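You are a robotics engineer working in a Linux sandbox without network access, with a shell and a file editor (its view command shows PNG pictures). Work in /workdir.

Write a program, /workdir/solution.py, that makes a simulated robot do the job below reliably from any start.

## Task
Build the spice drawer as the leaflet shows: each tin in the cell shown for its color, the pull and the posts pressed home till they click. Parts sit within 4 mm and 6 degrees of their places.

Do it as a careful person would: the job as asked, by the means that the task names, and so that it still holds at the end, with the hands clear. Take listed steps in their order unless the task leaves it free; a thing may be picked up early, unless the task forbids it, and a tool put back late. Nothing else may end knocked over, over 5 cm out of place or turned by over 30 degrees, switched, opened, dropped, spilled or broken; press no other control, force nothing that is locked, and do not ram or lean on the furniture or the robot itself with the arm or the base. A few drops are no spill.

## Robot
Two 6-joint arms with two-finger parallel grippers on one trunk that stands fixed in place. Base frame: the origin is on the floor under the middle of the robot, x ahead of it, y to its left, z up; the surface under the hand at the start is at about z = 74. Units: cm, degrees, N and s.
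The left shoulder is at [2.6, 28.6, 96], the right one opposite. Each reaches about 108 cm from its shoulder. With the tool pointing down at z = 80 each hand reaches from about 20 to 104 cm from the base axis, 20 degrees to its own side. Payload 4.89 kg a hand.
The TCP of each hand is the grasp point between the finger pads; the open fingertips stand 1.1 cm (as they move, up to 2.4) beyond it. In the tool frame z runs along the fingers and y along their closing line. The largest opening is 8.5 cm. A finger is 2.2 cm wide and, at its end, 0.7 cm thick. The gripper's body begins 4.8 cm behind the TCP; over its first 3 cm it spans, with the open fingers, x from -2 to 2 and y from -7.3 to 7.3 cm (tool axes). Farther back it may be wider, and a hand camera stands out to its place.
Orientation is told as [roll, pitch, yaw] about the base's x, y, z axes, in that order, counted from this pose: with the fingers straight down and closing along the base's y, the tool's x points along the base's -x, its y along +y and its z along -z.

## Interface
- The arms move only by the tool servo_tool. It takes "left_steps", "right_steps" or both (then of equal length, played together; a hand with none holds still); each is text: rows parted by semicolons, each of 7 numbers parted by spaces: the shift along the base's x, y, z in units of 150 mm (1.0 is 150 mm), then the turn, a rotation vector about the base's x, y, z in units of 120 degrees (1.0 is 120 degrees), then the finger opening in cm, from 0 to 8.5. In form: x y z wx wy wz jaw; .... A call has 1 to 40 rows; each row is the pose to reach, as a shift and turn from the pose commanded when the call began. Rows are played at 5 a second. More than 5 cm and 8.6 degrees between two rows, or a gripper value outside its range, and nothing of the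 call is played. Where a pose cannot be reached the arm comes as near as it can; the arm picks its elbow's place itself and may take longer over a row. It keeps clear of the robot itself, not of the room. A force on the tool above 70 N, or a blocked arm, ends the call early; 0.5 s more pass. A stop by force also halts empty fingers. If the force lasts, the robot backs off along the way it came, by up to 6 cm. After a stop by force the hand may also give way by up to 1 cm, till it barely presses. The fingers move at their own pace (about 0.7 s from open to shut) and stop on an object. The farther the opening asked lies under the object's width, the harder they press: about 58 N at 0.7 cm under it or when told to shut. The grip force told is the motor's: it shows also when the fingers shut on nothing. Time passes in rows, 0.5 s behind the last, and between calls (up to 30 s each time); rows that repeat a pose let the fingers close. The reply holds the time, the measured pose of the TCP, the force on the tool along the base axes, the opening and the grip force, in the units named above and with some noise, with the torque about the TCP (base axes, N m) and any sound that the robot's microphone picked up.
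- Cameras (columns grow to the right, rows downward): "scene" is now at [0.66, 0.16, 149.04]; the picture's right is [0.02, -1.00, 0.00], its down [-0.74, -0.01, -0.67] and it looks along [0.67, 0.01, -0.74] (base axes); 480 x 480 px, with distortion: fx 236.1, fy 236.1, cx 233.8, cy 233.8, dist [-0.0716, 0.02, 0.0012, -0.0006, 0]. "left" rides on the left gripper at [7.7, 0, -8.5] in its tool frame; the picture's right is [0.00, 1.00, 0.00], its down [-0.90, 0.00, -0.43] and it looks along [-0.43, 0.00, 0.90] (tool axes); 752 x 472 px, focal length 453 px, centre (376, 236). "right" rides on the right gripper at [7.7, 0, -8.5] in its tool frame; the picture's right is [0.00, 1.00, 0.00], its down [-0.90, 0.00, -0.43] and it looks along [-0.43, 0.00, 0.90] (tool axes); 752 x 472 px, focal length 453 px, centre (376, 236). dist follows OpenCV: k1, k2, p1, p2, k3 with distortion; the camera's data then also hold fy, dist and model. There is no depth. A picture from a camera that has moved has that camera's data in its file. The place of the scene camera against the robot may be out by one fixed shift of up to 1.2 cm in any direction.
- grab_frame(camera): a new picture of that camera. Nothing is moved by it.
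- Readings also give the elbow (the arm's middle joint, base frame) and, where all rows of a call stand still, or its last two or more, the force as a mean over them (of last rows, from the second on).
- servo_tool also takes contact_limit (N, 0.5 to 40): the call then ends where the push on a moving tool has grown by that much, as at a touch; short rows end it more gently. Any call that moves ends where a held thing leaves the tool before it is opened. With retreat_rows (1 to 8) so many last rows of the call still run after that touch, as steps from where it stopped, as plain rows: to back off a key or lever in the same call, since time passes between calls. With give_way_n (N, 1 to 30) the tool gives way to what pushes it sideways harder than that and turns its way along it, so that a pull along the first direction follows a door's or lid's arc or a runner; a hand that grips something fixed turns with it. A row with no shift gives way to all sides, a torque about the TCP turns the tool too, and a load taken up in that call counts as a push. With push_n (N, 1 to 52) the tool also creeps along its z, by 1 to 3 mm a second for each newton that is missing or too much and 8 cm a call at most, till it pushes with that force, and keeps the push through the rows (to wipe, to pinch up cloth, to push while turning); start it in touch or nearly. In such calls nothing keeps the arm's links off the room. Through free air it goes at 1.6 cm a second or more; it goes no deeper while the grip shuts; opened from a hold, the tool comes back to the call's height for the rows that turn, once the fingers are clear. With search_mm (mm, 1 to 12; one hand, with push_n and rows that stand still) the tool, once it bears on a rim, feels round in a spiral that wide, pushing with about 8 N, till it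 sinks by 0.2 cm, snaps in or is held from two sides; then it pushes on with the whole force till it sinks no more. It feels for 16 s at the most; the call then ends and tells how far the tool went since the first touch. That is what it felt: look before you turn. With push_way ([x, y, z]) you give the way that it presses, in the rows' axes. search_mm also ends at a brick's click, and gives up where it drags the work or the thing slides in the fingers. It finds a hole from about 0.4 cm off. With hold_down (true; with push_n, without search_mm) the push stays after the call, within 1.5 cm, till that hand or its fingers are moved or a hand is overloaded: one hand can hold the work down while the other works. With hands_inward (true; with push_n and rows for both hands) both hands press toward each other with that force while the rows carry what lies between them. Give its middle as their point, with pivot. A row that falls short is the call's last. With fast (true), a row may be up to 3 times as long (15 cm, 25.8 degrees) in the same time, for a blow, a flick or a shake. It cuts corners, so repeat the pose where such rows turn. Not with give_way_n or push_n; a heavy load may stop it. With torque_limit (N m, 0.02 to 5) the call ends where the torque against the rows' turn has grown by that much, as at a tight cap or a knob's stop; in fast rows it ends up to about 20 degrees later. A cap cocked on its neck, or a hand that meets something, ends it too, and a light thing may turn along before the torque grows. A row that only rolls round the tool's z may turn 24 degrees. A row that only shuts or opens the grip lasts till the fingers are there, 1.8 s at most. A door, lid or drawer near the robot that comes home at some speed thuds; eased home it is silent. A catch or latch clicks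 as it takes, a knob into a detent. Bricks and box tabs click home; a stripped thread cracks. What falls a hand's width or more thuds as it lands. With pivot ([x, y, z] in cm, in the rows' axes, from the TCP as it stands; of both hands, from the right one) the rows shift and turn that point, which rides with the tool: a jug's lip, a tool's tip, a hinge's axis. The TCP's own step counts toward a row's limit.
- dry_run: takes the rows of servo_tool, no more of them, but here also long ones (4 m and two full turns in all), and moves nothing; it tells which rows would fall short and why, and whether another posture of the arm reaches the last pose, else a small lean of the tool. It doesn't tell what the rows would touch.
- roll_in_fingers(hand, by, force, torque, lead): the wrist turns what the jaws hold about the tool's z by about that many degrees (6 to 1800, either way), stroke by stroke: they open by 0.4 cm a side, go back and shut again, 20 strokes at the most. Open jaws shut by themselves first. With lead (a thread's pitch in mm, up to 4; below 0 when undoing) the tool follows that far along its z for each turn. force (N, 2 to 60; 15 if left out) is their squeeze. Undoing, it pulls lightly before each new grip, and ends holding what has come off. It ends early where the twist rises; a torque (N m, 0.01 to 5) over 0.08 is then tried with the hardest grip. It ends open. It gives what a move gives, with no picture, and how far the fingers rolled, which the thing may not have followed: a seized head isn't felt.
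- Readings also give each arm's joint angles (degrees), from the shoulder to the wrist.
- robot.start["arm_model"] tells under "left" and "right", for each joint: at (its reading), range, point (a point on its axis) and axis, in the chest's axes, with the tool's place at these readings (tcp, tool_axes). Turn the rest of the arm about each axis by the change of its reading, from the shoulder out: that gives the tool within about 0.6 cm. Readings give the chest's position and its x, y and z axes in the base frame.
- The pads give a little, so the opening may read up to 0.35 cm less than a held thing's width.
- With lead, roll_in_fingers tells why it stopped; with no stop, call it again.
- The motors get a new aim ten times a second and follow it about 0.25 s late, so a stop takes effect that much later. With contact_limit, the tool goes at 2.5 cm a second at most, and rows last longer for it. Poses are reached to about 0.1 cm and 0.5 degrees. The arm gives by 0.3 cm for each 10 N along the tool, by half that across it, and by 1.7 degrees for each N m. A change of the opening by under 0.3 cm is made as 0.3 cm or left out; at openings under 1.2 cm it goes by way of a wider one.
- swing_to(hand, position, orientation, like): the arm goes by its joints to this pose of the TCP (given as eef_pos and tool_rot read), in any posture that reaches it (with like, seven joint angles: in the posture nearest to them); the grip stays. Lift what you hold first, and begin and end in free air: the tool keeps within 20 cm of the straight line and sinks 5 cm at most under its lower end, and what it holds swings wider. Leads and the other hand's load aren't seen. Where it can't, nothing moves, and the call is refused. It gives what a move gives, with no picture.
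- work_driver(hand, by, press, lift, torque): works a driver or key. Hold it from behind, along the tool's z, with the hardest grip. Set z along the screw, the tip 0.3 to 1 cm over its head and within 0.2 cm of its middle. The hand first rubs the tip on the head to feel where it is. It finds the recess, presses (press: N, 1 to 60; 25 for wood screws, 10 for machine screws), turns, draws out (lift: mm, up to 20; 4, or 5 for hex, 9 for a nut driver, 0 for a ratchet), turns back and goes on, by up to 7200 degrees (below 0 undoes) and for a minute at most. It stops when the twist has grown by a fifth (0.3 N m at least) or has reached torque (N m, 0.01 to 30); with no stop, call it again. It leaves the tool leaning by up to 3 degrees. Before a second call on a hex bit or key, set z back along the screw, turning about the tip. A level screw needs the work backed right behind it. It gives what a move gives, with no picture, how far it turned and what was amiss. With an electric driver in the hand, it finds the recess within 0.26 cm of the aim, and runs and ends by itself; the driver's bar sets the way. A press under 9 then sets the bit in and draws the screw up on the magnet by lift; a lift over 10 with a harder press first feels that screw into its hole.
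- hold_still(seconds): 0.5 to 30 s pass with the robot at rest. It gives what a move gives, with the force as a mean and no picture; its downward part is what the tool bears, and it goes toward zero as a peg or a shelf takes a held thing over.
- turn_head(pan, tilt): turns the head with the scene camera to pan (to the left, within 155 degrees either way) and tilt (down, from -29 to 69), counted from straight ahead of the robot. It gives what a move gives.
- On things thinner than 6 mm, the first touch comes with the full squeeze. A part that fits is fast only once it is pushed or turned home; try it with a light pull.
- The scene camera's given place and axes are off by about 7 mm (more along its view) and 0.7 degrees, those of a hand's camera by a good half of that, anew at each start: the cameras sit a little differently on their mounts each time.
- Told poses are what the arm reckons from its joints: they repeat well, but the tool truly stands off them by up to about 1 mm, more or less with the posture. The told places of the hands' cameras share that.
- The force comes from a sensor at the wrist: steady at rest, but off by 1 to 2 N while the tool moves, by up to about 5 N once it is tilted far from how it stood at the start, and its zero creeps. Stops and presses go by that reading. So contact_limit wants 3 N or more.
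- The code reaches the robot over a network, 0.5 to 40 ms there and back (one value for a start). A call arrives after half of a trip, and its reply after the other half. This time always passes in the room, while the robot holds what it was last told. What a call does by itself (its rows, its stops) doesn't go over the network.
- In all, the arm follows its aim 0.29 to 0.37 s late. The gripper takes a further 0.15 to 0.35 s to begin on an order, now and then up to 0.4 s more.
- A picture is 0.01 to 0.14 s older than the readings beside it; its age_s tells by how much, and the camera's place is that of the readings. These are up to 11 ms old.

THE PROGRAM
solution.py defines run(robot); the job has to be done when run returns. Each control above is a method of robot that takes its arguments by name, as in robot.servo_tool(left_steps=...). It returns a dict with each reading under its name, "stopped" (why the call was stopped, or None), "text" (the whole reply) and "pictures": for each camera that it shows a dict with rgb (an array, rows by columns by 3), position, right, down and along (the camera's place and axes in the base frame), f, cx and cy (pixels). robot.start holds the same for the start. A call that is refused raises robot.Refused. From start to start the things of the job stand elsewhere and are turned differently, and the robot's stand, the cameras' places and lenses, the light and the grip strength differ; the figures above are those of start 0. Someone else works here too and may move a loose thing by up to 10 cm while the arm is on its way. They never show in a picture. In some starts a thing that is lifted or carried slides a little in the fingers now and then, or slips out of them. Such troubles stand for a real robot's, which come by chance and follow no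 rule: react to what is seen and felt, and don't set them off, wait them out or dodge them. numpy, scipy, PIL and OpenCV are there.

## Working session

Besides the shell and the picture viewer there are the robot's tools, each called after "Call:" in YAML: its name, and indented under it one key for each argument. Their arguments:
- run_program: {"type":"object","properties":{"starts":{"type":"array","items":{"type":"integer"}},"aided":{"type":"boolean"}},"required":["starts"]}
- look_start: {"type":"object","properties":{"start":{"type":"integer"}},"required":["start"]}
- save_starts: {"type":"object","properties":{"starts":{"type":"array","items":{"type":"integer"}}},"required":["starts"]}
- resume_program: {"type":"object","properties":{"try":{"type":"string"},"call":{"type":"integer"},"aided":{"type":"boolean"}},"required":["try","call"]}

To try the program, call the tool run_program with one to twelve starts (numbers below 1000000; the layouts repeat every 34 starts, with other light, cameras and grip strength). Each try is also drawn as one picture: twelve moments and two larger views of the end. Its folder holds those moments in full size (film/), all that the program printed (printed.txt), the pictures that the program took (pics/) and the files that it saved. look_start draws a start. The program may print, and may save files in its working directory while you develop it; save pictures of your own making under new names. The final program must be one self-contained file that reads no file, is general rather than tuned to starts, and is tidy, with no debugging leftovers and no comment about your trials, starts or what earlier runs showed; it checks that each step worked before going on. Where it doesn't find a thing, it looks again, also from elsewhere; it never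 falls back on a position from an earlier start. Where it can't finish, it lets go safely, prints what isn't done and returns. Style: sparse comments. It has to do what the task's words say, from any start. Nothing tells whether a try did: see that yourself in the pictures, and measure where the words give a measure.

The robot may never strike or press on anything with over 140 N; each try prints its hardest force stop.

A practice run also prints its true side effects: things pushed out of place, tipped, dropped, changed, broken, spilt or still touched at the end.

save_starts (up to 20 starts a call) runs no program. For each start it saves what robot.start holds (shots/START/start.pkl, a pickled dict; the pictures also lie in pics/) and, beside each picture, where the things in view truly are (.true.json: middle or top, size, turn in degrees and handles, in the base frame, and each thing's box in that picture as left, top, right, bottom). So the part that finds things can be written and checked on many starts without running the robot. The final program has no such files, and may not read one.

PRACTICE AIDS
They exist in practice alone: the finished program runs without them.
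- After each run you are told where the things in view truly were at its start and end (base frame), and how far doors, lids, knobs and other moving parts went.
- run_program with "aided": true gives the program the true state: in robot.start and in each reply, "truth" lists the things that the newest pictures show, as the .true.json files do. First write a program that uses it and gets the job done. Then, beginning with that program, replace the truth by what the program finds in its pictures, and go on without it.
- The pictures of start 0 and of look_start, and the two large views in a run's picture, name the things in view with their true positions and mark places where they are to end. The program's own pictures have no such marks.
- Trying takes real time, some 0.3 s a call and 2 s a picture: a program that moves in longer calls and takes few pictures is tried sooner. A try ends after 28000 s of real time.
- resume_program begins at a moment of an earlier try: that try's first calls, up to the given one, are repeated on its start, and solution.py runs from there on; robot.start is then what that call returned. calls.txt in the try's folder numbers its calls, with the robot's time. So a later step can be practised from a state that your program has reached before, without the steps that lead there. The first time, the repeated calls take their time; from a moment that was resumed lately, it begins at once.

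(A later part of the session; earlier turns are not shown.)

```bash
cd /workdir; sed -n 1,330p src/70_job.py
```

```text
# ---------------------------------------------------------------- the job

HOVER = 8.0
WITHDRAWN = pose((0, 0, -11))
REST_PLAY = (4.3, 20.0)
SWEEPS = [(0, 0.3), (0.15, 0.3), (-0.3, 0.3), (0.45, 0.4), (-0.6, 0.4)]


class Move:
    """One way to handle a part: the arm, the tool's pose in the part's frame, the width held and the opening before.

    yaw: of the wrist as it takes the part. meeting: the part's pose where it is taken from the other hand.
    seat: the part's pose in the box's frame. drop: how far above that it is let go.
    """

    def __init__(self, cost, arm, part, grip, width, jaw, yaw=None):
        self.cost, self.arm, self.part, self.grip, self.width, self.jaw, self.yaw = cost, arm, part, grip, width, jaw, yaw
        self.shape, self.how = part.shape, HANDLING[part.shape]
        self.meeting, self.seat, self.drop, self.tries = None, None, 0, 0
        self.depth = self.how.depth if part.at_home else 4.5

    def but(self, **changes):
        other = copy.copy(self)
        vars(other).update(changes)
        return other

    def reverse(self):
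        """Takes the part to be the other way round than was thought."""
        self.grip = self.shape.reverse @ self.grip
        self.part.correct(self.part.pose @ self.shape.reverse)

    @property
    def holding(self):
        return self.arm.jaw == 0 and abs(self.arm.width - self.width + 0.1) < 0.35


class Draw:
    """One way to slide a part across its length, by two fingers behind one side; with skew it turns by so much."""

    def __init__(self, part, side, skew, distance):
        self.part, self.skew, self.distance = part, skew, distance
        self.jaw = WIDE if part.shape in RESTS else 3.0
        self.lever = (self.jaw / 2 + 0.5) * np.sign(skew)
        self.edge = pose(yaw=side) @ pose((-0.5 * self.lever, part.shape.high[1], 0))
        self.start = part.pose @ self.edge

    def change(self, distance):
        return self.start @ pose(yaw=self.skew) @ pose((0, -distance, 0)) @ inv(self.start)

    def stops(self, hook):
        frame = self.part.pose @ self.edge @ pose(yaw=self.skew)
        return [frame @ shifted(hook, (self.lever, y, z))
                for y, z in ((0.6, HOVER), (0.6, 2), (0.6, 0), (-self.distance, 0))]


class Job(Bench):
    def __init__(self, robot):
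        super().__init__(robot)
        self.drawn = dict.fromkeys(STOCK, np.eye(4))
        self.current, self.tried = None, []

    # ---- choosing a grip

    @staticmethod
    def judge(planner, T, width, gaps, drops=(0,), hover=HOVER):
        """Cost, wrist yaw, opening and drop for the fingers round a part at this pose, or None if they don't fit."""
        jaws = [min(width + 2 * side, WIDE) for side in gaps]
        if not planner.arm.posture(T) or not planner.free(backed(T, hover), jaws[0], 0.1):
            return None
        for drop, (k, jaw) in itertools.product(drops, enumerate(jaws)):
            rooms = np.array([planner.room(backed(T, drop + up), jaw) for up in (0, hover / 2)]).min(0)
            if rooms[0] >= 0 and rooms[1] >= 0.1:
                spare, yaw, _ = planner.arm.posture(backed(T, hover))
                return 2 * drop + k + 3 * max(0, 0.6 - rooms[1]) + 0.5 * max(0, 5 - spare), yaw, jaw, drop
        return None

    def takes(self, part, arm):
        """Ways for the arm to get hold of a part as it stands or lies, roughly the best first."""
        planner, shape = self.planner(arm, [part], alone=True), part.shape
        for cost, grip, width in top_grips(shape) * bool(part.upright) + any_grips(shape) * (not part.at_home):
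            T = part.pose @ grip
            if T[2, 2] < -0.55 and abs(T[2, 1]) < 0.75 and planner.lowest(T, width) > TABLE_Z:
                fits = self.judge(planner, T, width, HANDLING[shape].gaps)
                if fits:
                    repeats = sum(np.less(gap(T, earlier), (1.5, 8)).all() for earlier in self.tried)
                    yield Move(cost + fits[0] + 4 * repeats + 0.6 * (arm is not self.busy), arm, part, grip, width, fits[2], fits[1])

    def puts(self, take, seat, planner, known):
        """The ways in which this hold lets the part be put in its seat."""
        how = take.how
        level = take.grip[2, 2] < -0.45 and abs(take.grip[2, 1]) < 0.01 and (take.grip @ MOUNT)[2, 2] < -0.5
        for turn in how.turns if level else ():
            goal = self.box.pose @ seat @ pose(yaw=turn) @ take.grip
            key = tuple(np.round(goal.ravel(), 2) + 0)
            if key not in known:
                known[key] = self.judge(planner, goal, take.width, (0.35,), how.drops, how.entry + 4)
            if known[key]:
                cost, yaw, _, drop = known[key]
                yield take.but(cost=take.cost + cost + abs(take.yaw - yaw) / 90, seat=seat @ pose(yaw=turn), drop=drop)

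    def moves(self, seat, parts):
        """Ways for either arm to take one of the parts and put it in the seat, the best first."""
        found = []
        for arm, part in itertools.product(self.arms, parts):
            planner, known = self.planner(arm, [part], alone=True), {}
            for take in self.takes(part, arm):
                if len(found) > 8 and take.cost > min(m.cost for m in found) + 3:
                    break
                found += self.puts(take, seat, planner, known)
        return sorted(found, key=lambda m: m.cost)

    def carrier(self, move, alone=False):
        load = apply(inv(move.grip), move.shape.points)
        return self.planner(move.arm, [move.part], load[::len(load) // 60 + 1], alone)

    def first_with_way(self, moves):
        for move in moves[:4] + moves[4::len(moves) // 12 + 1]:
            start = backed(move.part.pose @ move.grip, move.how.lift + 1.5)
            if self.carrier(move, alone=True).route(start, self.over_seat(move), move.width, 60):
                return [move]
        return None

    def choose(self, shape, seat):
        """The holds, in their order, that bring a part of this shape to the seat. A part out of its place goes first."""
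        for part in self.stock(shape):
            holds = not part.at_home and (self.first_with_way(self.moves(seat, [part])) or self.relay(part, seat))
            if holds:
                return holds
        moves = self.moves(seat, self.stock(shape))
        if (not moves or moves[0].cost > 8.5) and self.draw_near(shape, seat, moves[0].cost if moves else np.inf):
            self.look_again(shape)
            moves = self.moves(seat, self.stock(shape))
        holds = self.first_with_way(moves)
        if not holds:
            any(self.drag_clear(part) for part in self.stock(shape))
            raise Trouble("no arm can bring the %s to its place" % shape.name)
        return holds

    # ---- drawing a far part nearer

    def draws(self, shape, seat):
        """The cost of fitting a part after each way to draw it along, with that way."""
        group = [t for t in self.things if t.shape is shape]
        empty = [t for t in self.stock(POST_RACK) if not self.stock(POST)]
        full = Solids(self.placed(*group, *empty) + [t.rest for t in self.things if t not in group and t.seat is None])
        light = Solids([(t.pose, t.shape.solids) for t in empty] + [t.rest for t in self.things if t not in group])
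        solids = [(t.home, s) for t in group for s in RESTS.get(shape, []) + shape.solids * (t.seat is None)]
        footprint = np.concatenate([apply(T, [s[:3] + s[3:6] * (u, v, -1) for u in np.linspace(-1, 1, 9) for v in (-1, 1)])
                                    for T, s in solids]) + (0, 0, 0.5)
        distances, skews = (np.arange(1.2, 5.5, 0.6), (0, 15, -15)) if shape in RESTS else (np.arange(2.0, 21, 2), (0, 10, -10, 32, -32))
        middle = shifted(group[0].home, (group[-1].home - group[0].home)[:3, 3] / 2)
        before = [(t.pose, t.home) for t in group]
        for part, side, skew in itertools.product(self.stock(shape), (0, 180), skews):
            tight = 1.5
            for distance in distances:
                draw = Draw(part, side, skew, distance)
                points = apply(draw.change(distance), footprint)
                astray = np.greater(gap(draw.change(distance) @ middle, inv(self.drawn[shape]) @ middle), REST_PLAY).any()
                if full.distance(points).min() < 0.1 or (astray if shape in RESTS else light.distance(points).min() < 0.5):
                    break
                self.move_stock(shape, draw.change(distance))
                moves = self.moves(seat, [part])
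                for thing, was in zip(group, before):
                    thing.pose, thing.home = was
                if moves:
                    yield moves[0].cost + 0.1 * distance + tight + bool(skew) + (light.distance(points).min() < 0), draw
                    tight /= 2

    def draw_near(self, shape, seat, cost):
        """Hooks a part that is hard to reach and slides it, with its rest, to where it is easier; tells whether it did."""
        if not shape.period or not all(t.at_home for t in self.stock(shape)):
            return False
        for new_cost, draw in sorted(self.draws(shape, seat), key=lambda d: d[0]):
            for hook, arm in itertools.product(hooks(draw.jaw), self.nearest_arms(draw.part.pose[:3, 3])):
                planner, stops = self.planner(arm, [draw.part], alone=True), draw.stops(hook)
                if new_cost < cost - 1.5 and all(min(planner.room(T, draw.jaw)) > -0.25 for T in stops):
                    note("draw", shape.name, arm.name, draw.distance, round(cost, 1), round(new_cost, 1), angles(stops[0] @ DOWN), draw.skew)  #dev
                    self.use(arm)
                    if self.go(arm, stops[:1], self.planner(arm), draw.jaw):
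                        self.pull_along(arm, draw, hook)
                        return True
        return False

    def pull_along(self, arm, draw, hook):
        self.sight(draw.part, arm.look())
        _, above, behind, end = draw.stops(hook)
        way = (end - behind)[:3, 3] / gap(end, behind)[0]
        arm.move(above, step=1.5, rest=1)
        if arm.move(behind, step=0.4, contact_limit=5):
            arm.move(end, step=0.4, contact_limit=10)
            slid = max(0, draw.distance - gap(arm.now, end)[0])
            self.move_stock(draw.part.shape, draw.change(slid))
            self.drawn[draw.part.shape] = draw.change(slid) @ self.drawn[draw.part.shape]
            arm.move(shifted(arm.now, -0.7 * way), step=0.5)
        arm.move(raised(arm.now, 6), step=1.2)

    def drag_clear(self, part):
        """Drags a lying part into the open with a fingertip on its back; tells whether it did."""
        shape, others = part.shape, Solids(self.around(part) + [self.stand()])
        points, spot = apply(part.pose, shape.points), apply(part.pose, shape.middle)
        spot[2] = min(points[:, 2].max(), spot[2] + np.min(shape.bounds[3:6] / np.abs(part.pose[2, :3]).clip(0.01)))
        tight, ways = others.distance(points).min(), []
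        if tight > 6 or part.upright and shape is not PULL:
            return False
        for length, heading in itertools.product((4, 7, 10, 14, 19), range(0, 360, 15)):
            way = apply(pose(yaw=heading), (length, 0, 0))
            rooms = [others.distance(points + way * k).min() for k in np.linspace(0.05, 1, 20)]
            if min(rooms) > min(tight, 0) - 0.3 and np.all(np.abs(apply(inv(self.table), spot + way)[:2]) < (27, 50)):
                ways.append((0.15 * length + 0.1 * way[0] - min(rooms[-1], 8) - min(np.mean(rooms[:6]), 2), way))
        for _, way in sorted(ways, key=lambda w: w[0])[:12]:
            touching = self.touch(part, spot, way)
            if touching:
                arm = touching[0]
                start = arm.now
                arm.nudge(np.array([0, 0, -0.2]))
                arm.move(shifted(arm.now, way), step=0.4, contact_limit=15)
                note("  dragged", shape.name, spot, way, (arm.now - start)[:3, 3], arm.force)  #dev
                part.correct(shifted(part.pose, (arm.now - start)[:3, 3] * (1, 1, 0)))
                arm.move(raised(arm.now, 6), step=0.8)
                return True
        return False

    # ---- taking a part

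    def take(self, move):
        arm, part = move.arm, move.part
        if not part.at_home:
            self.tried.append(part.pose @ move.grip)
        self.use(arm)
        planner = self.planner(arm)
        hovers = (backed(part.pose @ move.grip, HOVER + more) for more in (4, 2, 0))
        if not self.go(arm, (T for T in hovers if planner.free(T, WIDE, 0.3)), planner):
            if not self.go(arm, [backed(part.pose @ move.grip, HOVER)], planner, move.jaw):
                raise Trouble("no way to the " + part.shape.name)
        if part.upright:
            self.sight(part, arm.look())
        goal = part.pose @ move.grip
        if np.any(np.less(self.planner(arm, [part]).room(goal, move.jaw), (-0.5, -0.25))):
            raise Trouble("no room for the fingers at the " + part.shape.name)
        self.current = move
        arm.move(backed(goal, move.depth + 1.5), move.jaw, step=1.5, rest=1)
        if arm.play(arm.line(arm.now, goal, 0.5) + [goal], contact_limit=5) or gap(arm.now, goal)[0] < 0.2:
            arm.grip(0)
        if not move.holding:
            part.misses += 1
            raise Trouble("the fingers missed the " + part.shape.name)
        move.grip = inv(part.pose) @ arm.now
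        if part.at_home:
            arm.move(backed(arm.now, move.how.lift + 1.5), step=0.8)
        elif self.stuck(move, backed(arm.now, move.how.entry + 1.5)):
            self.let_go(move)
            raise Trouble("the %s is stuck" % part.shape.name)
        self.check_hold(move)

    @staticmethod
    def stuck(move, goal):
        """Lifts the held part to the goal; where something heavy comes along, it goes back down and tells so."""
        arm, start = move.arm, move.arm.now
        if arm.move(goal, step=0.5, rest=1, contact_limit=7) or not arm.stopped or not move.holding:
            return False
        note("  STUCK", arm.force)  #dev
        arm.lower(start[2, 3], 10)
        return True

    @staticmethod
    def check_hold(move):
        if not move.holding:
            move.part.pose = move.arm.now @ inv(move.grip)
            raise Trouble("the %s slipped out of the fingers" % move.shape.name)

    def in_hand(self, move, view):
        """The pose of the held part; where it has plainly slid in the fingers, the grip is set right."""
        shape, turn = move.shape, bool(move.shape.period)
        square = pose(yaw=angles(move.grip @ DOWN)[0] * (not turn))
        guess = view.hand @ inv(move.grip) @ square
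        firm = Fit(shape, guess, [view], (0.1 if turn else 0.35, 0.25, 0, 0, 0, 0.6 * turn),
                   spread=(0.01 if turn else 0.15, 0.1, 0.01, 0, 0, 0.2 * turn))
        slid = Fit(shape, guess, [view], (1.5, 0.25, 2.0, 0, 8, 0.5 * turn))
        note("in hand", view.number, "q %.2f n %d" % (firm.quality, firm.seen), untwist(inv(guess) @ firm.pose)[[0, 1, 5]], "loose %.2f" % slid.quality, untwist(inv(guess) @ slid.pose)[[0, 2, 4]])  #dev
        margin = 0.12 if move.tries > 1 else 0.33
        margin += getattr(move, 'blind', 0)  #dev
        if slid.quality > firm.quality + margin and np.greater(gap(guess, slid.pose), (0.5, 2.5)).any():
            note("  SLID")  #dev
            move.grip = square @ inv(slid.pose) @ view.hand
            firm = slid
        if shape is PULL and pull_reversed(view, firm.pose):
            move.reverse()
            raise Trouble("the pull is held back to front")
        return firm.pose @ inv(square)

    def carry(self, move, goals):
        there = self.go(move.arm, goals, self.carrier(move), move.width, holding=True)
        self.check_hold(move)
        if not there:
            raise Trouble("no way on with the " + move.shape.name)

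    def let_go(self, move):
        arm = move.arm
        arm.grip(min(max(arm.width, move.width + 0.7), WIDE))
        if arm.now[2, 3] < CARRY_Z + 7:
            arm.move(backed(arm.now, move.depth + 1), step=1)
            arm.move(backed(arm.now, 5), WIDE, step=1.2, rest=1)
        self.current = None

    def set_down(self, move):
        """Puts the held part back."""
        arm, part, lift = move.arm, move.part, move.how.lift
        self.carry(move, [backed(part.pose @ move.grip, lift + 2 if part.at_home else move.how.entry + 1.5)])
        goal = part.pose @ move.grip
        if part.at_home and lift > 0.3:
            view = arm.look()
            goal = part.pose @ inv(self.in_hand(move, view)) @ view.hand
            arm.move(raised(goal, lift + 0.5), step=0.5, contact_limit=5)
            self.ease_in(arm, goal, lift, part.pose)
            arm.lower(goal[2, 3] - 0.3, 5)
        elif arm.move(backed(goal, 0.8), step=0.5, contact_limit=5):
            arm.move(backed(goal, -0.5), step=0.12, contact_limit=3)
        self.let_go(move)

    # ---- passing a fallen part from hand to hand

    def meeting(self, giver, taker, planners):
        """A pose of the part in the air at which one hand can take it from the other, or None."""
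        a, b = giver.grip[:3, 2], taker.grip[:3, 2]
        if giver.arm is taker.arm or not -0.3 < a @ b < 0.8:
            return None
        for k, (one, other) in itertools.product((0, 0.15, 0.3, 0.5), ((giver, taker), (taker, giver))):
            if apart(hand_at(one.grip, one.width), hand_at(other.grip @ blend(np.eye(4), WITHDRAWN, k), other.jaw)) < 0.5:
                return None
        across, up = (b - a) * giver.arm.side / np.linalg.norm(a - b), -(a + b) / np.linalg.norm(a + b)
```

```bash
cd /workdir; sed -n 331,640p src/70_job.py
```

```text
        frame = pose((giver.grip[:3, 3] + taker.grip[:3, 3]) / 2)
        frame[:3, :3] = np.c_[np.cross(across, up), across, up]
        for yaw, x in itertools.product((0, 25, -25, 50, -50), (58, 48, 68)):
            T = pose((x, 0, 102), yaw) @ inv(frame)
            stops = {m: (T @ m.grip, T @ m.grip @ WITHDRAWN) for m in (giver, taker)}
            if all(planners[m.arm].free(P, WIDE, 2) for m in stops for P in stops[m]):
                (held, left), (taken, before) = ([m.arm.spheres(P, m.jaw) for P in stops[m]] for m in stops)
                if apart(held, taken) > 0.49 and min(apart(held, before), apart(left, taken)) > 4.2:
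                    return T
        return None

    def relay(self, part, seat):
        """Holds by one hand and the other that bring a part from where it lies to its seat, or None."""
        planners = {arm: self.planner(arm, [part], alone=True) for arm in self.arms}
        chains = [[take] for arm in self.arms for take in itertools.islice(self.takes(part, arm), 150)]
        side, lasts, middles = HANDLING[part.shape].gaps[0], [], []
        for arm in self.arms:
            known = {}
            for (cost, grip, width), up in itertools.product(top_grips(part.shape), (0, 0.6)[:1 + (part.shape is POST)]):
                hold = Move(cost + up, arm, part, raised(grip, up), width, width + 2 * side, 0)
                lasts += sorted(self.puts(hold, seat, planners[arm], known), key=lambda m: m.cost)[:1]
            middles += [Move(cost, arm, part, grip, width, min(width + 2 * side, WIDE)) for cost, grip, width in any_grips(part.shape)[::7]]

        def joined(takers):
            pairs = sorted(itertools.product(chains, takers), key=lambda p: p[0][-1].cost + p[1].cost)
            meetings = ((chain, taker, self.meeting(chain[-1], taker, planners)) for chain, taker in pairs)
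            return next((chain + [taker.but(meeting=T)] for chain, taker, T in meetings if T is not None), None)

        holds = joined(lasts)
        if not holds:
            chains = [chain for chain in (joined([middle]) for middle in middles) if chain]
            holds = joined(lasts)
        return holds

    def hand_over(self, giver, taker):
        part, before = giver.part, giver.part.pose
        self.carry(giver, [taker.meeting @ giver.grip])
        part.pose = giver.arm.now @ inv(giver.grip)
        goal = part.pose @ taker.grip
        if self.go(taker.arm, [goal @ WITHDRAWN], self.planner(taker.arm), taker.jaw):
            if taker.arm.move(goal, step=0.5, rest=1, contact_limit=5):
                taker.arm.grip(0)
            if not taker.holding:
                taker.arm.grip(taker.jaw)
                taker.arm.move(goal @ WITHDRAWN, step=1.5)
        if not taker.holding:
            self.park(taker.arm)
            self.check_hold(giver)
            part.pose = before
            raise Trouble("the %s could not change hands" % part.shape.name)
        self.current = taker
        giver.arm.grip(giver.jaw)
        giver.arm.move(giver.arm.now @ WITHDRAWN, step=1.5)
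        self.use(taker.arm)
        part.pose = part.home

    # ---- putting it in

    def over_seat(self, move):
        return raised(self.box.pose @ move.seat @ move.grip, move.how.entry + 2.5)

    def peeks(self, move):
        """Tool poses near the seat that show much of the box."""
        above, planner = self.over_seat(move), self.carrier(move)
        inward = np.r_[self.box.pose[:2, 3] - above[:2, 3], 0]
        inward *= min(0.7, 8 / max(np.linalg.norm(inward), 1))
        up = np.array([0, 0, max(2, CARRY_Z - planner.lowest(above, move.width))])
        poses = (shifted(above, a * inward + b * up) for a, b in ((1, 1), (0.5, 1), (0, 1), (1, 0.5), (0, 0.5), (0, 0)))
        return (T for T in poses if planner.free(T, move.width, 0.3))

    def fit_box(self, move, view):
        around = self.placed(self.box, move.part) + [(self.in_hand(move, view), move.shape.solids)]
        fit = Fit(BOX, self.box.pose, [view], (1, 1, 0.15, 0, 0, 2), around, (1, 1, 0.04, 0, 0, 2))
        note("box", "q %.2f n %d" % (fit.quality, fit.seen), untwist(inv(self.box.pose) @ fit.pose)[[0, 1, 2, 5]], fit.doubt[[0, 1, 2, 5]])  #dev
        return fit

    def find_box(self, move):
        """Checks the box's pose from over the seat or, where that isn't plain, from farther in and up."""
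        self.carry(move, [self.over_seat(move)])
        fit = self.fit_box(move, move.arm.look())
        if fit.seen > 45 and fit.quality > 0.55:
            return self.set_box(fit.pose)
        self.carry(move, self.peeks(move))
        view = move.arm.look()
        fit = self.fit_box(move, view)
        if fit.seen <= 25:
            return None
        if fit.quality > (0.25 if np.less(gap(fit.pose, self.box.pose), (0.3, 0.7)).all() else 0.42):
            return self.set_box(fit.pose)
        for T in find(BOX, 1, [view], self.box.pose, (13, 13), []):
            self.set_box(turned_like(T, self.box.pose))
            fit = self.fit_box(move, view)
            if fit.seen > 25 and fit.quality > 0.42:
                return self.set_box(fit.pose)
        raise Trouble("the box is not where it was")

    def aim(self, move):
        """Looks at the drawer and the held part from close by; gives the tool's pose with the part in its seat."""
        view = move.arm.look()
        held = self.in_hand(move, view)
        base = self.seated(FRONT)[0] if move.shape is PULL else self.box
        around = self.placed(base, move.part) + [(held, move.shape.solids)]
        fit = Fit(base.shape, base.pose, [view], (0.3, 0.3, 0.1, 0, 0, 0.5), around, (0.06, 0.06, 0.02, 0, 0, 0.12))
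        note("base", "q %.2f n %d" % (fit.quality, fit.seen), untwist(inv(base.pose) @ fit.pose)[[0, 1, 2, 5]], fit.doubt[[0, 1, 2, 5]])  #dev
        if fit.quality * min(fit.seen, 25) > 10.5:
            self.set_box(fit.pose @ inv(base.pose) @ self.box.pose)
        return self.box.pose @ move.seat @ inv(held) @ view.hand

    @staticmethod
    def ease_in(arm, goal, entry, frame):
        """Lowers a part through its entry by feel: it follows chamfers and sweeps over a rim that it lands on."""
        axes, enough = frame[:3, :3], min(0.6, entry / 2)
        free, load, sweeps = arm.nudge(np.zeros(3)), np.zeros(6), 0
        for _ in range(30):
            force, depth = load[:3] @ axes, goal[2, 3] + entry - arm.now[2, 3]
            note("  depth %.2f" % depth, "at", (arm.now[:3, 3] - goal[:3, 3]) @ axes[:, :2], "F", force, "M", load[3:] @ axes)  #dev
            if force[2] < 1.5 and depth > enough:
                return True
            if force[2] < 1.5:
                shifts = [(0, 0, -0.2 if depth > -0.3 else -0.3)]
            elif np.hypot(*force[:2]) > max(1.0, 0.5 * force[2]):
                shifts = [(*(0.1 * force[:2] / np.hypot(*force[:2])), 0)]
            elif depth > enough:
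                return True
            elif sweeps < len(SWEEPS):
                along, across = SWEEPS[sweeps]
                side = np.r_[np.arange(0.1, across + 0.01, 0.1), across, np.arange(across - 0.1, -0.01, -0.1)]
                shifts = [(along, y, 0) for y in np.r_[0, side, -side]]
                sweeps += 1
                note("  sweep", along, across)  #dev
            else:
                return False
            load = arm.nudge(*(axes @ by for by in shifts)) - free
        return False

    def insert(self, move):
        """One try to get the held part into its place; gives how far above its seat it stands and the free load."""
        arm, how = move.arm, move.how
        self.find_box(move)
        aside = self.box.pose[:3, 0] * (-0.4 if move.shape is FRONT else 0)
        above = shifted(self.over_seat(move), aside)
        self.carry(move, [above])
        arm.move(raised(above, -1.2 if move.shape is FRONT else -1.7), step=0.5, rest=2, contact_limit=6)
        self.check_hold(move)
        goal = self.aim(move)
        if move.shape is FRONT:
            arm.move(raised(shifted(goal, aside), how.entry + 0.4), step=0.5, rest=1)
        arm.settle(raised(goal, how.entry + 0.4))
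        free = np.r_[arm.force, arm.torque]
        if self.ease_in(arm, goal, how.entry, self.box.pose @ move.seat):
            arm.lower(goal[2, 3] + move.drop - 0.15, 8)
        self.check_hold(move)
        left = arm.now[2, 3] - goal[2, 3]
        note("  left", round(left, 2))  #dev
        return left, free

    def put(self, move):
        arm, part, how = move.arm, move.part, move.how
        clicks = arm.clicks
        while True:
            move.tries += 1
            left, free = self.insert(move)
            if left < move.drop + how.slack or self.stuck(move, raised(arm.now, how.entry + 2.5 - left)):
                break
            if move.tries == 3 or left < how.entry - 1.2:
                if part.shape is PULL:
                    move.reverse()
                raise Trouble("the %s would not go in" % part.shape.name)
        if how.click and arm.clicks == clicks:
            arm.press(48, free, left + 0.4)
        part.seat = move.seat
        self.set_box(self.box.pose)
        self.let_go(move)
        view = arm.look()
        fit = Fit(part.shape, part.pose, [view], (0.4, 0.3, 1.0, 0, 2, 1 * bool(part.shape.period)), self.placed(part))
        note("seated", view.number, "q %.2f n %d" % (fit.quality, fit.seen), untwist(inv(part.pose) @ fit.pose))  #dev
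        if arm.clicks == clicks if how.click else abs(left) > 0.2 or fit.quality < 0.3:
            self.press_home(part)

    def touch(self, part, spot, way=(0, 0, 0)):
        """Sets a shut fingertip on this spot of a part, with room to go that way; gives the arm, the tool's height for
        the spot and the free load, or None."""
        for arm in self.busy, self.other(self.busy):
            planner = self.planner(arm, [part], alone=True)
            poses = [T for T in (shifted(T, spot) for T in presses()) if planner.free(raised(T, 6), WIDE, 0.3)
                     and all(planner.free(shifted(T, np.multiply(way, k)), 0, 0.1) for k in (0, 0.25, 0.5, 1))]
            poses.sort(key=lambda T: 4 * gap(T, tool(T[:3, 3], angles(T @ DOWN)[0]))[1] + gap(T, arm.now)[1])
            if poses:
                self.use(arm)
                if self.go(arm, (raised(T, 6) for T in poses), self.planner(arm), 0):
                    top, free = arm.now[2, 3] - 6, arm.nudge(np.zeros(3))
                    arm.lower(top - 0.6, 4, step=0.2)
                    return arm, top, free
        return None

    def press_on(self, part, offset, force):
        """Presses on the part's top; gives how far above its seat the part then stands there."""
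        touching = self.touch(part, apply(part.pose, (offset, PULL_CHANNEL * (part.shape is PULL), 0)))
        if not touching:
            raise Trouble("the %s can't be pressed home" % part.shape.name)
        arm, top, free = touching
        left = arm.press(force, free, arm.now[2, 3] - top + 0.5) - top
        note("  pressed on", offset, force, round(left, 2))  #dev
        arm.move(raised(arm.now, top + 6 - arm.now[2, 3]), step=1.2)
        return left

    def press_home(self, part):
        """Presses a part down until it clicks, or at its higher end until it is felt to be home at both."""
        clicks, reach = sum(arm.clicks for arm in self.arms), part.shape.high[0] - 3.5
        ends = (-reach, reach) if reach > 2 else (0,)
        if HANDLING[part.shape].click:
            lefts = [self.press_on(part, 0, 56)]
            home = sum(arm.clicks for arm in self.arms) > clicks
        else:
            lefts = [self.press_on(part, end, 0) for end in ends]
            for force in (20, 25, 30):
                if max(lefts) > 0.3:
                    self.press_on(part, ends[np.argmax(lefts)], force)
                    lefts = [self.press_on(part, end, 0) for end in ends]
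            home = np.abs(lefts).max() <= 0.3
        if not home:
            part.pose, part.seat = raised(part.pose, max(np.mean(lefts), 0)), None
            raise Trouble("the %s is not home" % part.shape.name)

    # ---- the steps

    def stages(self):
        """The leaflet's steps, each with the shapes and seats of its parts."""
        front = pose((-15.48, 0, 6.0), -90)
        return [[(LONG, pose((0, y, 0))) for y in ROWS],
                [(SHORT, pose((x, 0, 0), 90)) for x in COLUMNS],
                [(FRONT, front)],
                [(PULL, front @ pose((0, -PULL_CHANNEL, -0.05)))],
                [(TINS[colour], pose((*self.plan[colour], 2.4))) for colour in TINS],
                [(POST, pose((x, y, 4.8))) for x, y in HOLES],
                [(RAIL, pose((0, y, 4.6))) for y in (-10.4, 10.4)]]

    def free_hand(self):
        """After a trouble, leaves the hand empty and above the things."""
        move = self.current
        if move and move.holding:
            with contextlib.suppress(Trouble):
                self.set_down(move)
        if self.current:
            if move.holding:
                move.arm.lower(TABLE_Z, 4, step=0.5)
                move.part.pose = move.arm.now @ inv(move.grip)
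            self.let_go(move)

    def fit(self, holds):
        for m in holds: note("chose", m.shape.name, m.arm.name, round(m.cost, 1), "w", m.width, "grip", m.grip[:3, 3], angles(m.grip @ DOWN), "at", angles((m.part.pose if m.meeting is None else m.meeting) @ m.grip @ DOWN), round(m.jaw, 1), m.drop)  #dev
        self.take(holds[0])
        for giver, taker in zip(holds, holds[1:]):
            self.hand_over(giver, taker)
        self.put(holds[-1])

    def fit_all(self, stage):
        """Fits the parts of one step; a part that can't be got hold of waits for the others."""
        troubles = 0
        while stage:
            (shape, seat), holds = stage[0], None
            note("=====", shape.name)  #dev
            try:
                holds = self.choose(shape, seat)
                self.fit(holds)
                stage = stage[1:]
            except Trouble as trouble:
                note("TROUBLE", trouble)  #dev
                troubles += 1
                self.free_hand()
                if troubles > 8:
                    raise
                self.look_again(shape)
                stage = stage if holds else stage[1:] + stage[:1]

    def build(self):
        self.look_round()
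        for stage in self.stages():
            self.fit_all(stage)


def run(robot):
    job = Job(robot)
    try:
        job.build()
        print("The spice drawer is built.")
    except Exception as trouble:
        note(traceback.format_exc())  #dev
        with contextlib.suppress(Trouble):
            job.free_hand()
        left = [shape.name for shape, count in STOCK.items() for _ in range(count - len(job.seated(shape)))]
        print("Stopped: %s. Not fitted: %s." % (trouble, ", ".join(left)))
    for arm in job.arms:
        with contextlib.suppress(Trouble):
            job.park(arm)
```

```bash
cd /workdir; cat src/35_hunt.py; cat dev/crop.py; cat dev/slip.py; cat dev/sum.sh
```

```text
# ---------------------------------------------------------------- finding a fallen part

@lru_cache(maxsize=None)
def core_and_shell(shape):
    """Points well inside a shape and points just outside it."""
    points = np.random.default_rng(0).uniform(shape.low - 1, shape.high + 1, (20000, 3))
    away = Solids([(np.eye(4), shape.solids)]).distance(points)
    return points[away < -0.1][:50], points[(away > 0.6) & (away < 1)][:70]


class Cloud:
    """A grid over an area: how much its points look like a colour, and how far they are from the known things."""

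    def __init__(self, colour, views, area, half, around, cell=0.4):
        self.cell, self.corner = cell, np.array([-half[0], -half[1], -cell])
        xs, ys, zs = (np.arange(a, b, cell) for a, b in zip(self.corner, (*half, 14)))
        maps = [np.dstack([likeness(v, colour, v.image) ** (0.4 if colour == "gold" else 1), v.mask()]) for v in views]
        self.mean, self.least, self.gap = np.zeros((3, len(xs), len(ys), len(zs)), np.float32)
        for k, z in enumerate(zs):
            grid = apply(area, np.stack(np.broadcast_arrays(xs[:, None], ys, z), -1))
            like, valid = np.moveaxis([v.at(v.project(grid), m) for v, m in zip(views, maps)], -1, 0)
            valid = valid > 0.99
            self.mean[..., k] = (like * valid).sum(0) / (valid.sum(0) + 0.5)
            self.least[..., k] = np.where(valid, like, 1).min(0) * valid.any(0)
            likely = cv2.dilate(self.mean[..., k], np.ones((3, 3), np.uint8)) > 0.15
            self.gap[..., k] = z
            self.gap[..., k][likely] = np.minimum(z, Solids(around).distance(grid[likely]))
        self.mean[self.gap < -0.15] = -1

    def at(self, grid, places, turns, points):
        index = np.rint((places[:, None] + points @ turns.transpose(0, 2, 1) - self.corner) / self.cell).astype(int)
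        return grid[tuple(np.clip(index, 0, np.subtract(grid.shape, 1)).T)]

    def score(self, shape, places, turns):
        """How well the shape fills the colour at these poses of its middle, and rests on something."""
        core, shell = (points - shape.middle for points in core_and_shell(shape))
        afloat = np.maximum(self.at(self.gap, places, turns, core).min(0) - 0.6, 0)
        return (self.at(self.mean, places, turns, core).mean(0) - self.at(self.least, places, turns, shell).mean(0)
                - 0.1 * afloat - 0.02 * places[:, 2])

    def climb(self, shape, level, count):
        """Poses that score well, from many random ones; with level, only those that lie square on a face."""
        random, weights = np.random.default_rng(0), np.maximum(self.mean, 0).ravel().astype(float) ** 3 + 1e-9
        spots = random.choice(len(weights), 20000, p=weights / weights.sum())
        places = self.corner + self.cell * np.transpose(np.unravel_index(spots, self.mean.shape))
        euler = random.uniform(0, 360, (len(places), 3))
        euler[:, 1:] -= level * (euler[:, 1:] % 90)
        turns = Rotation.from_euler("ZYX", euler, degrees=True).as_matrix()
        keep = np.argsort(-self.score(shape, places, turns))[:250]
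        places, turns, size = places[keep], turns[keep], (shape.high - shape.low) / 2
        for spread in np.geomspace(1, 0.06, 25):
            shift, tilt = random.normal(0, spread, (2, 24, len(keep), 3)) * (random.uniform(0, 1, (2, 24, len(keep), 3)) < 0.6)
            shift[0] = tilt[0] = 0
            tilt = tilt[..., :1] * turns[:, 2] * 2 / size.max() if level else tilt * 2 / shape.lever
            places = (places + np.einsum("nij,knj->kni", turns, shift * (0.5 + size / 3))).reshape(-1, 3)
            turns = np.tile(turns, (24, 1, 1)) @ Rotation.from_rotvec(tilt.reshape(-1, 3)).as_matrix()
            scores = self.score(shape, places, turns).reshape(24, -1)
            best = scores.argmax(0) * len(keep) + np.arange(len(keep))
            places, turns = places[best], turns[best]
        return distinct(shape, [np.r_[np.c_[turns[k], places[k] - turns[k] @ shape.middle], [[0, 0, 0, 1]]]
                                for k in np.argsort(-scores.max(0))], count)


def distinct(shape, poses, count):
    """The first of the poses that don't fill nearly the same space as an earlier one."""
    kept = []
    for T in poses:
        points = apply(T, core_and_shell(shape)[0])
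        if len(kept) < count and all(Solids([(P, [shape.bounds])]).distance(points).max() > 0.35 for P in kept):
            kept.append(T)
    return kept


def attitudes(shape, T):
    """A pose and those that fill about the same space the other ways up and round."""
    rolls = (0, 45, 90, 135) if shape is RAIL else (0, 180)
    return [T @ pose(shape.middle, yaw, 0, roll) @ pose(-shape.middle)
            for yaw in (0, 180)[:1 + (shape.period == 360)] for roll in rolls]


def find_fallen(shape, views, area, half, around, likely=()):
    """The best pose of a shape in any attitude, and how well it fits the pictures and rests on something."""
    reach = np.r_[0.8, 0.8, 0.8, np.minimum(np.degrees(0.9 / shape.lever), 20) * (1, 1, bool(shape.period))]
    support, random = Solids(around + [(area, [block((-99, 99), (-99, 99), (-9, 0))])]), np.random.default_rng(0)
    twins = Solids([(P, solids) for P, solids in around if solids is shape.solids])
    others = Solids([(P, solids) for P, solids in around if solids is not RESTS.get(shape)])

    def refined(T, scale=1.0):
        points = apply(T, core_and_shell(shape)[0])
        close = [(P, solids) for P, solids in around if gap(P, T)[0] < 32]
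        near = sorted(views, key=lambda v: gap(v.eye, T)[0] - 25 * v.shows(points, close).mean())[:3]
        fit = Fit(shape, T, near, scale * reach, close)
        afloat = min(abs(support.distance(apply(fit.pose, p)).min()) for p in (shape.edges[:, 0], shape.points))
        points = apply(fit.pose, core_and_shell(shape)[0])
        own = np.mean((twins.distance(points) > 0.1) & (others.distance(points) > -0.1)) ** 2
        coloured = min(1, 5 * colour_share(shape.colour, points, near, close)) ** 0.5
        return fit.match.sum() / (fit.seen + 15) * own * coloured / (1 + (afloat / 1.2) ** 2), fit.pose

    cloud, found = Cloud(shape.colour, views, area, half, around), []
    guesses = [area @ T for level in (True, False) for T in cloud.climb(shape, level, 16 if shape is POST else 6)]
    guesses += [T for T, _ in scan(shape, views, area, half, 6)]
    guesses = [T for guess in [*likely, *guesses] for T in attitudes(shape, guess)]
    for count in (6, 4, 3, 2, 1):
        found = sorted(found + [refined(T) for T in guesses], key=lambda f: -f[0])
        best = [T for P in distinct(shape, [T for _, T in found], count) for T in attitudes(shape, P)]
        guesses = best + [T @ twist(random.normal(0, 1, 6) * reach * (1 + shape.lever[2] / 6, 1, 1, 1, 1, 1)) for T in best]
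    return max(found[0], refined(found[0][1], 0.3), key=lambda f: f[0])


def squared(shape, T):
    """A found pose set square where it nearly is so, and on the table or in its rest where it is nearly there."""
    middle, axis = apply(T, shape.middle), T[:3, 2]
    if not shape.period:
        T = pose((0, 0, 0), np.degrees(np.arctan2(axis[1], axis[0])), np.degrees(np.arccos(np.clip(axis[2], -1, 1))))
    k = np.abs(T[2, :3]).argmax()
    turn = np.cross(T[:3, k] * np.sign(T[2, k]), (0, 0, 1))
    flat = np.linalg.norm(turn @ T[:3, :3] * shape.lever) < 0.45
    if flat:
        T = twist(np.r_[0, 0, 0, np.degrees(turn)]) @ T
    if shape is RAIL and T[2, 2] < -0.5:
        T = T @ pose(roll=180)
    height = (shape.high - shape.low)[k] / 2
    levels = TABLE_Z + np.array([height, shape.top - height if T[2, 2] > 0.9 else height])
    if flat and np.abs(levels - middle[2]).min() < 0.4:
        middle[2] = levels[np.abs(levels - middle[2]).argmin()]
    return shifted(T, middle - apply(T, shape.middle))
from data import *
def crops(rows,half=70,sc=2.5):
    ims=[]
    for run,ns,c in rows:
        V=runviews('/workdir/runs/'+run);row=[]
        for n in ns:
            v=V[n];u=v.project(np.array([c],float))[0].astype(int).clip(0,(751,471));im=np.pad(pic(v.file)['rgb'][...,::-1],((half,half),(half,half),(0,0)))[u[1]:u[1]+2*half,u[0]:u[0]+2*half].astype(float)
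            m=np.quantile(im,.98);o=cv2.resize((255*np.clip(im/m,0,1)**.6).astype(np.uint8)[::-1,::-1],None,fx=sc,fy=sc,interpolation=cv2.INTER_CUBIC)
            cv2.putText(o,'%d max %d'%(n,m),(4,16),0,.5,(0,255,255),1);row.append(o)
        ims.append(np.hstack(row))
    cv2.imwrite('/workdir/tmp/v.png',np.vstack(ims))
if __name__=='__main__':
    crops((('034_start172',(381,383,386,388,390),(82.7,-34.8,74.7)),('034_start178',(393,395,397,399,401),(78,-33.55,74.7)),('034_start173',(385,387,389,391,393),(72.2,-31.6,74.7)),('034_start170',(345,347,349,375,377),(82.3,-34.9,75.5))),64,2.5)
DROPS = {"long": 0, "short": 0, "front": 0, "pull": 0.5, "tin": 0, "post": .6, "rail": .3}
_carry = Job.carry
def carry(self, move, goals):
    if self.drop_now:
        self.drop_now = False
        arm = move.arm
        goals = list(goals)
        path = goals and self.carrier(move).route(arm.now, goals[0], move.width)
        if path:
            path = path + [path[-1]] * 8
            n = int(self.rng.integers(1, 6))
            rows = [arm.row(T) for T in path[:n + 3]]
            text = "; ".join(" ".join("%.6f" % v for v in (*r[:3] / 15, *r[3:] / 120, 0 if k < n - 1 else min(8.5, move.width + 0.6))) for k, r in enumerate(rows))
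            arm.read(arm.robot.servo_tool(**{arm.name + "_steps": text})); trace(arm, arm.now, {})
            arm.play([arm.now] * 5, min(8.5, move.width + 0.6))
            arm.grip(0)
            note("DROP", move.shape.name, n, arm.now[:3, 3])
            self.check_hold(move)
    _carry(self, move, goals)
Job.carry = carry
_fit = Job.fit
def fit(self, holds):
    part = holds[0].part
    if id(part) not in self.seen:
        self.seen.add(id(part))
        self.drop_now = self.rng.uniform() < [v for k, v in DROPS.items() if k in part.shape.name][0]
    _fit(self, holds)
Job.fit = fit
_choose2 = Job.choose
def choose(self, shape, seat):
    try: return _choose2(self, shape, seat)
    except Trouble:
        self.nones += 1
        if self.nones > 2: raise Giveup("no plan")
        raise
Job.choose = choose
class Giveup(Exception): pass
def build(self):
    self.drop_now, self.seen = False, set()
    self.look_round()
    self.rng = np.random.default_rng(int(abs(self.box.pose[0, 3]) * 1000))
    for stage in self.stages():
        self.nones = 0
        try:
            self.fit_all(stage)
        except (Trouble, Giveup) as t:
            note("FAILED", stage[0][0].name, t)
            if stage[0][0] in (LONG, FRONT): raise Trouble(str(t))
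Job.build = build
#!/bin/bash
# sum.sh run : one line of events per start
for d in /workdir/runs/$1_start*; do
  echo "${d##*start}: $(awk '/=====/{p=$2" "$3} /STUCK|TROUBLE|pressed on|SLID|sweep 0 |Traceback/{print p": "$0} /  left /{if ($2>0.5 || $2<-0.3) print p": "$0}' $d/log.txt | sed -E 's/ +/ /g; s/long divider/LD/g; s/short divider/SD/g' | cut -c1-70 | tr '\n' '|')"
done
```

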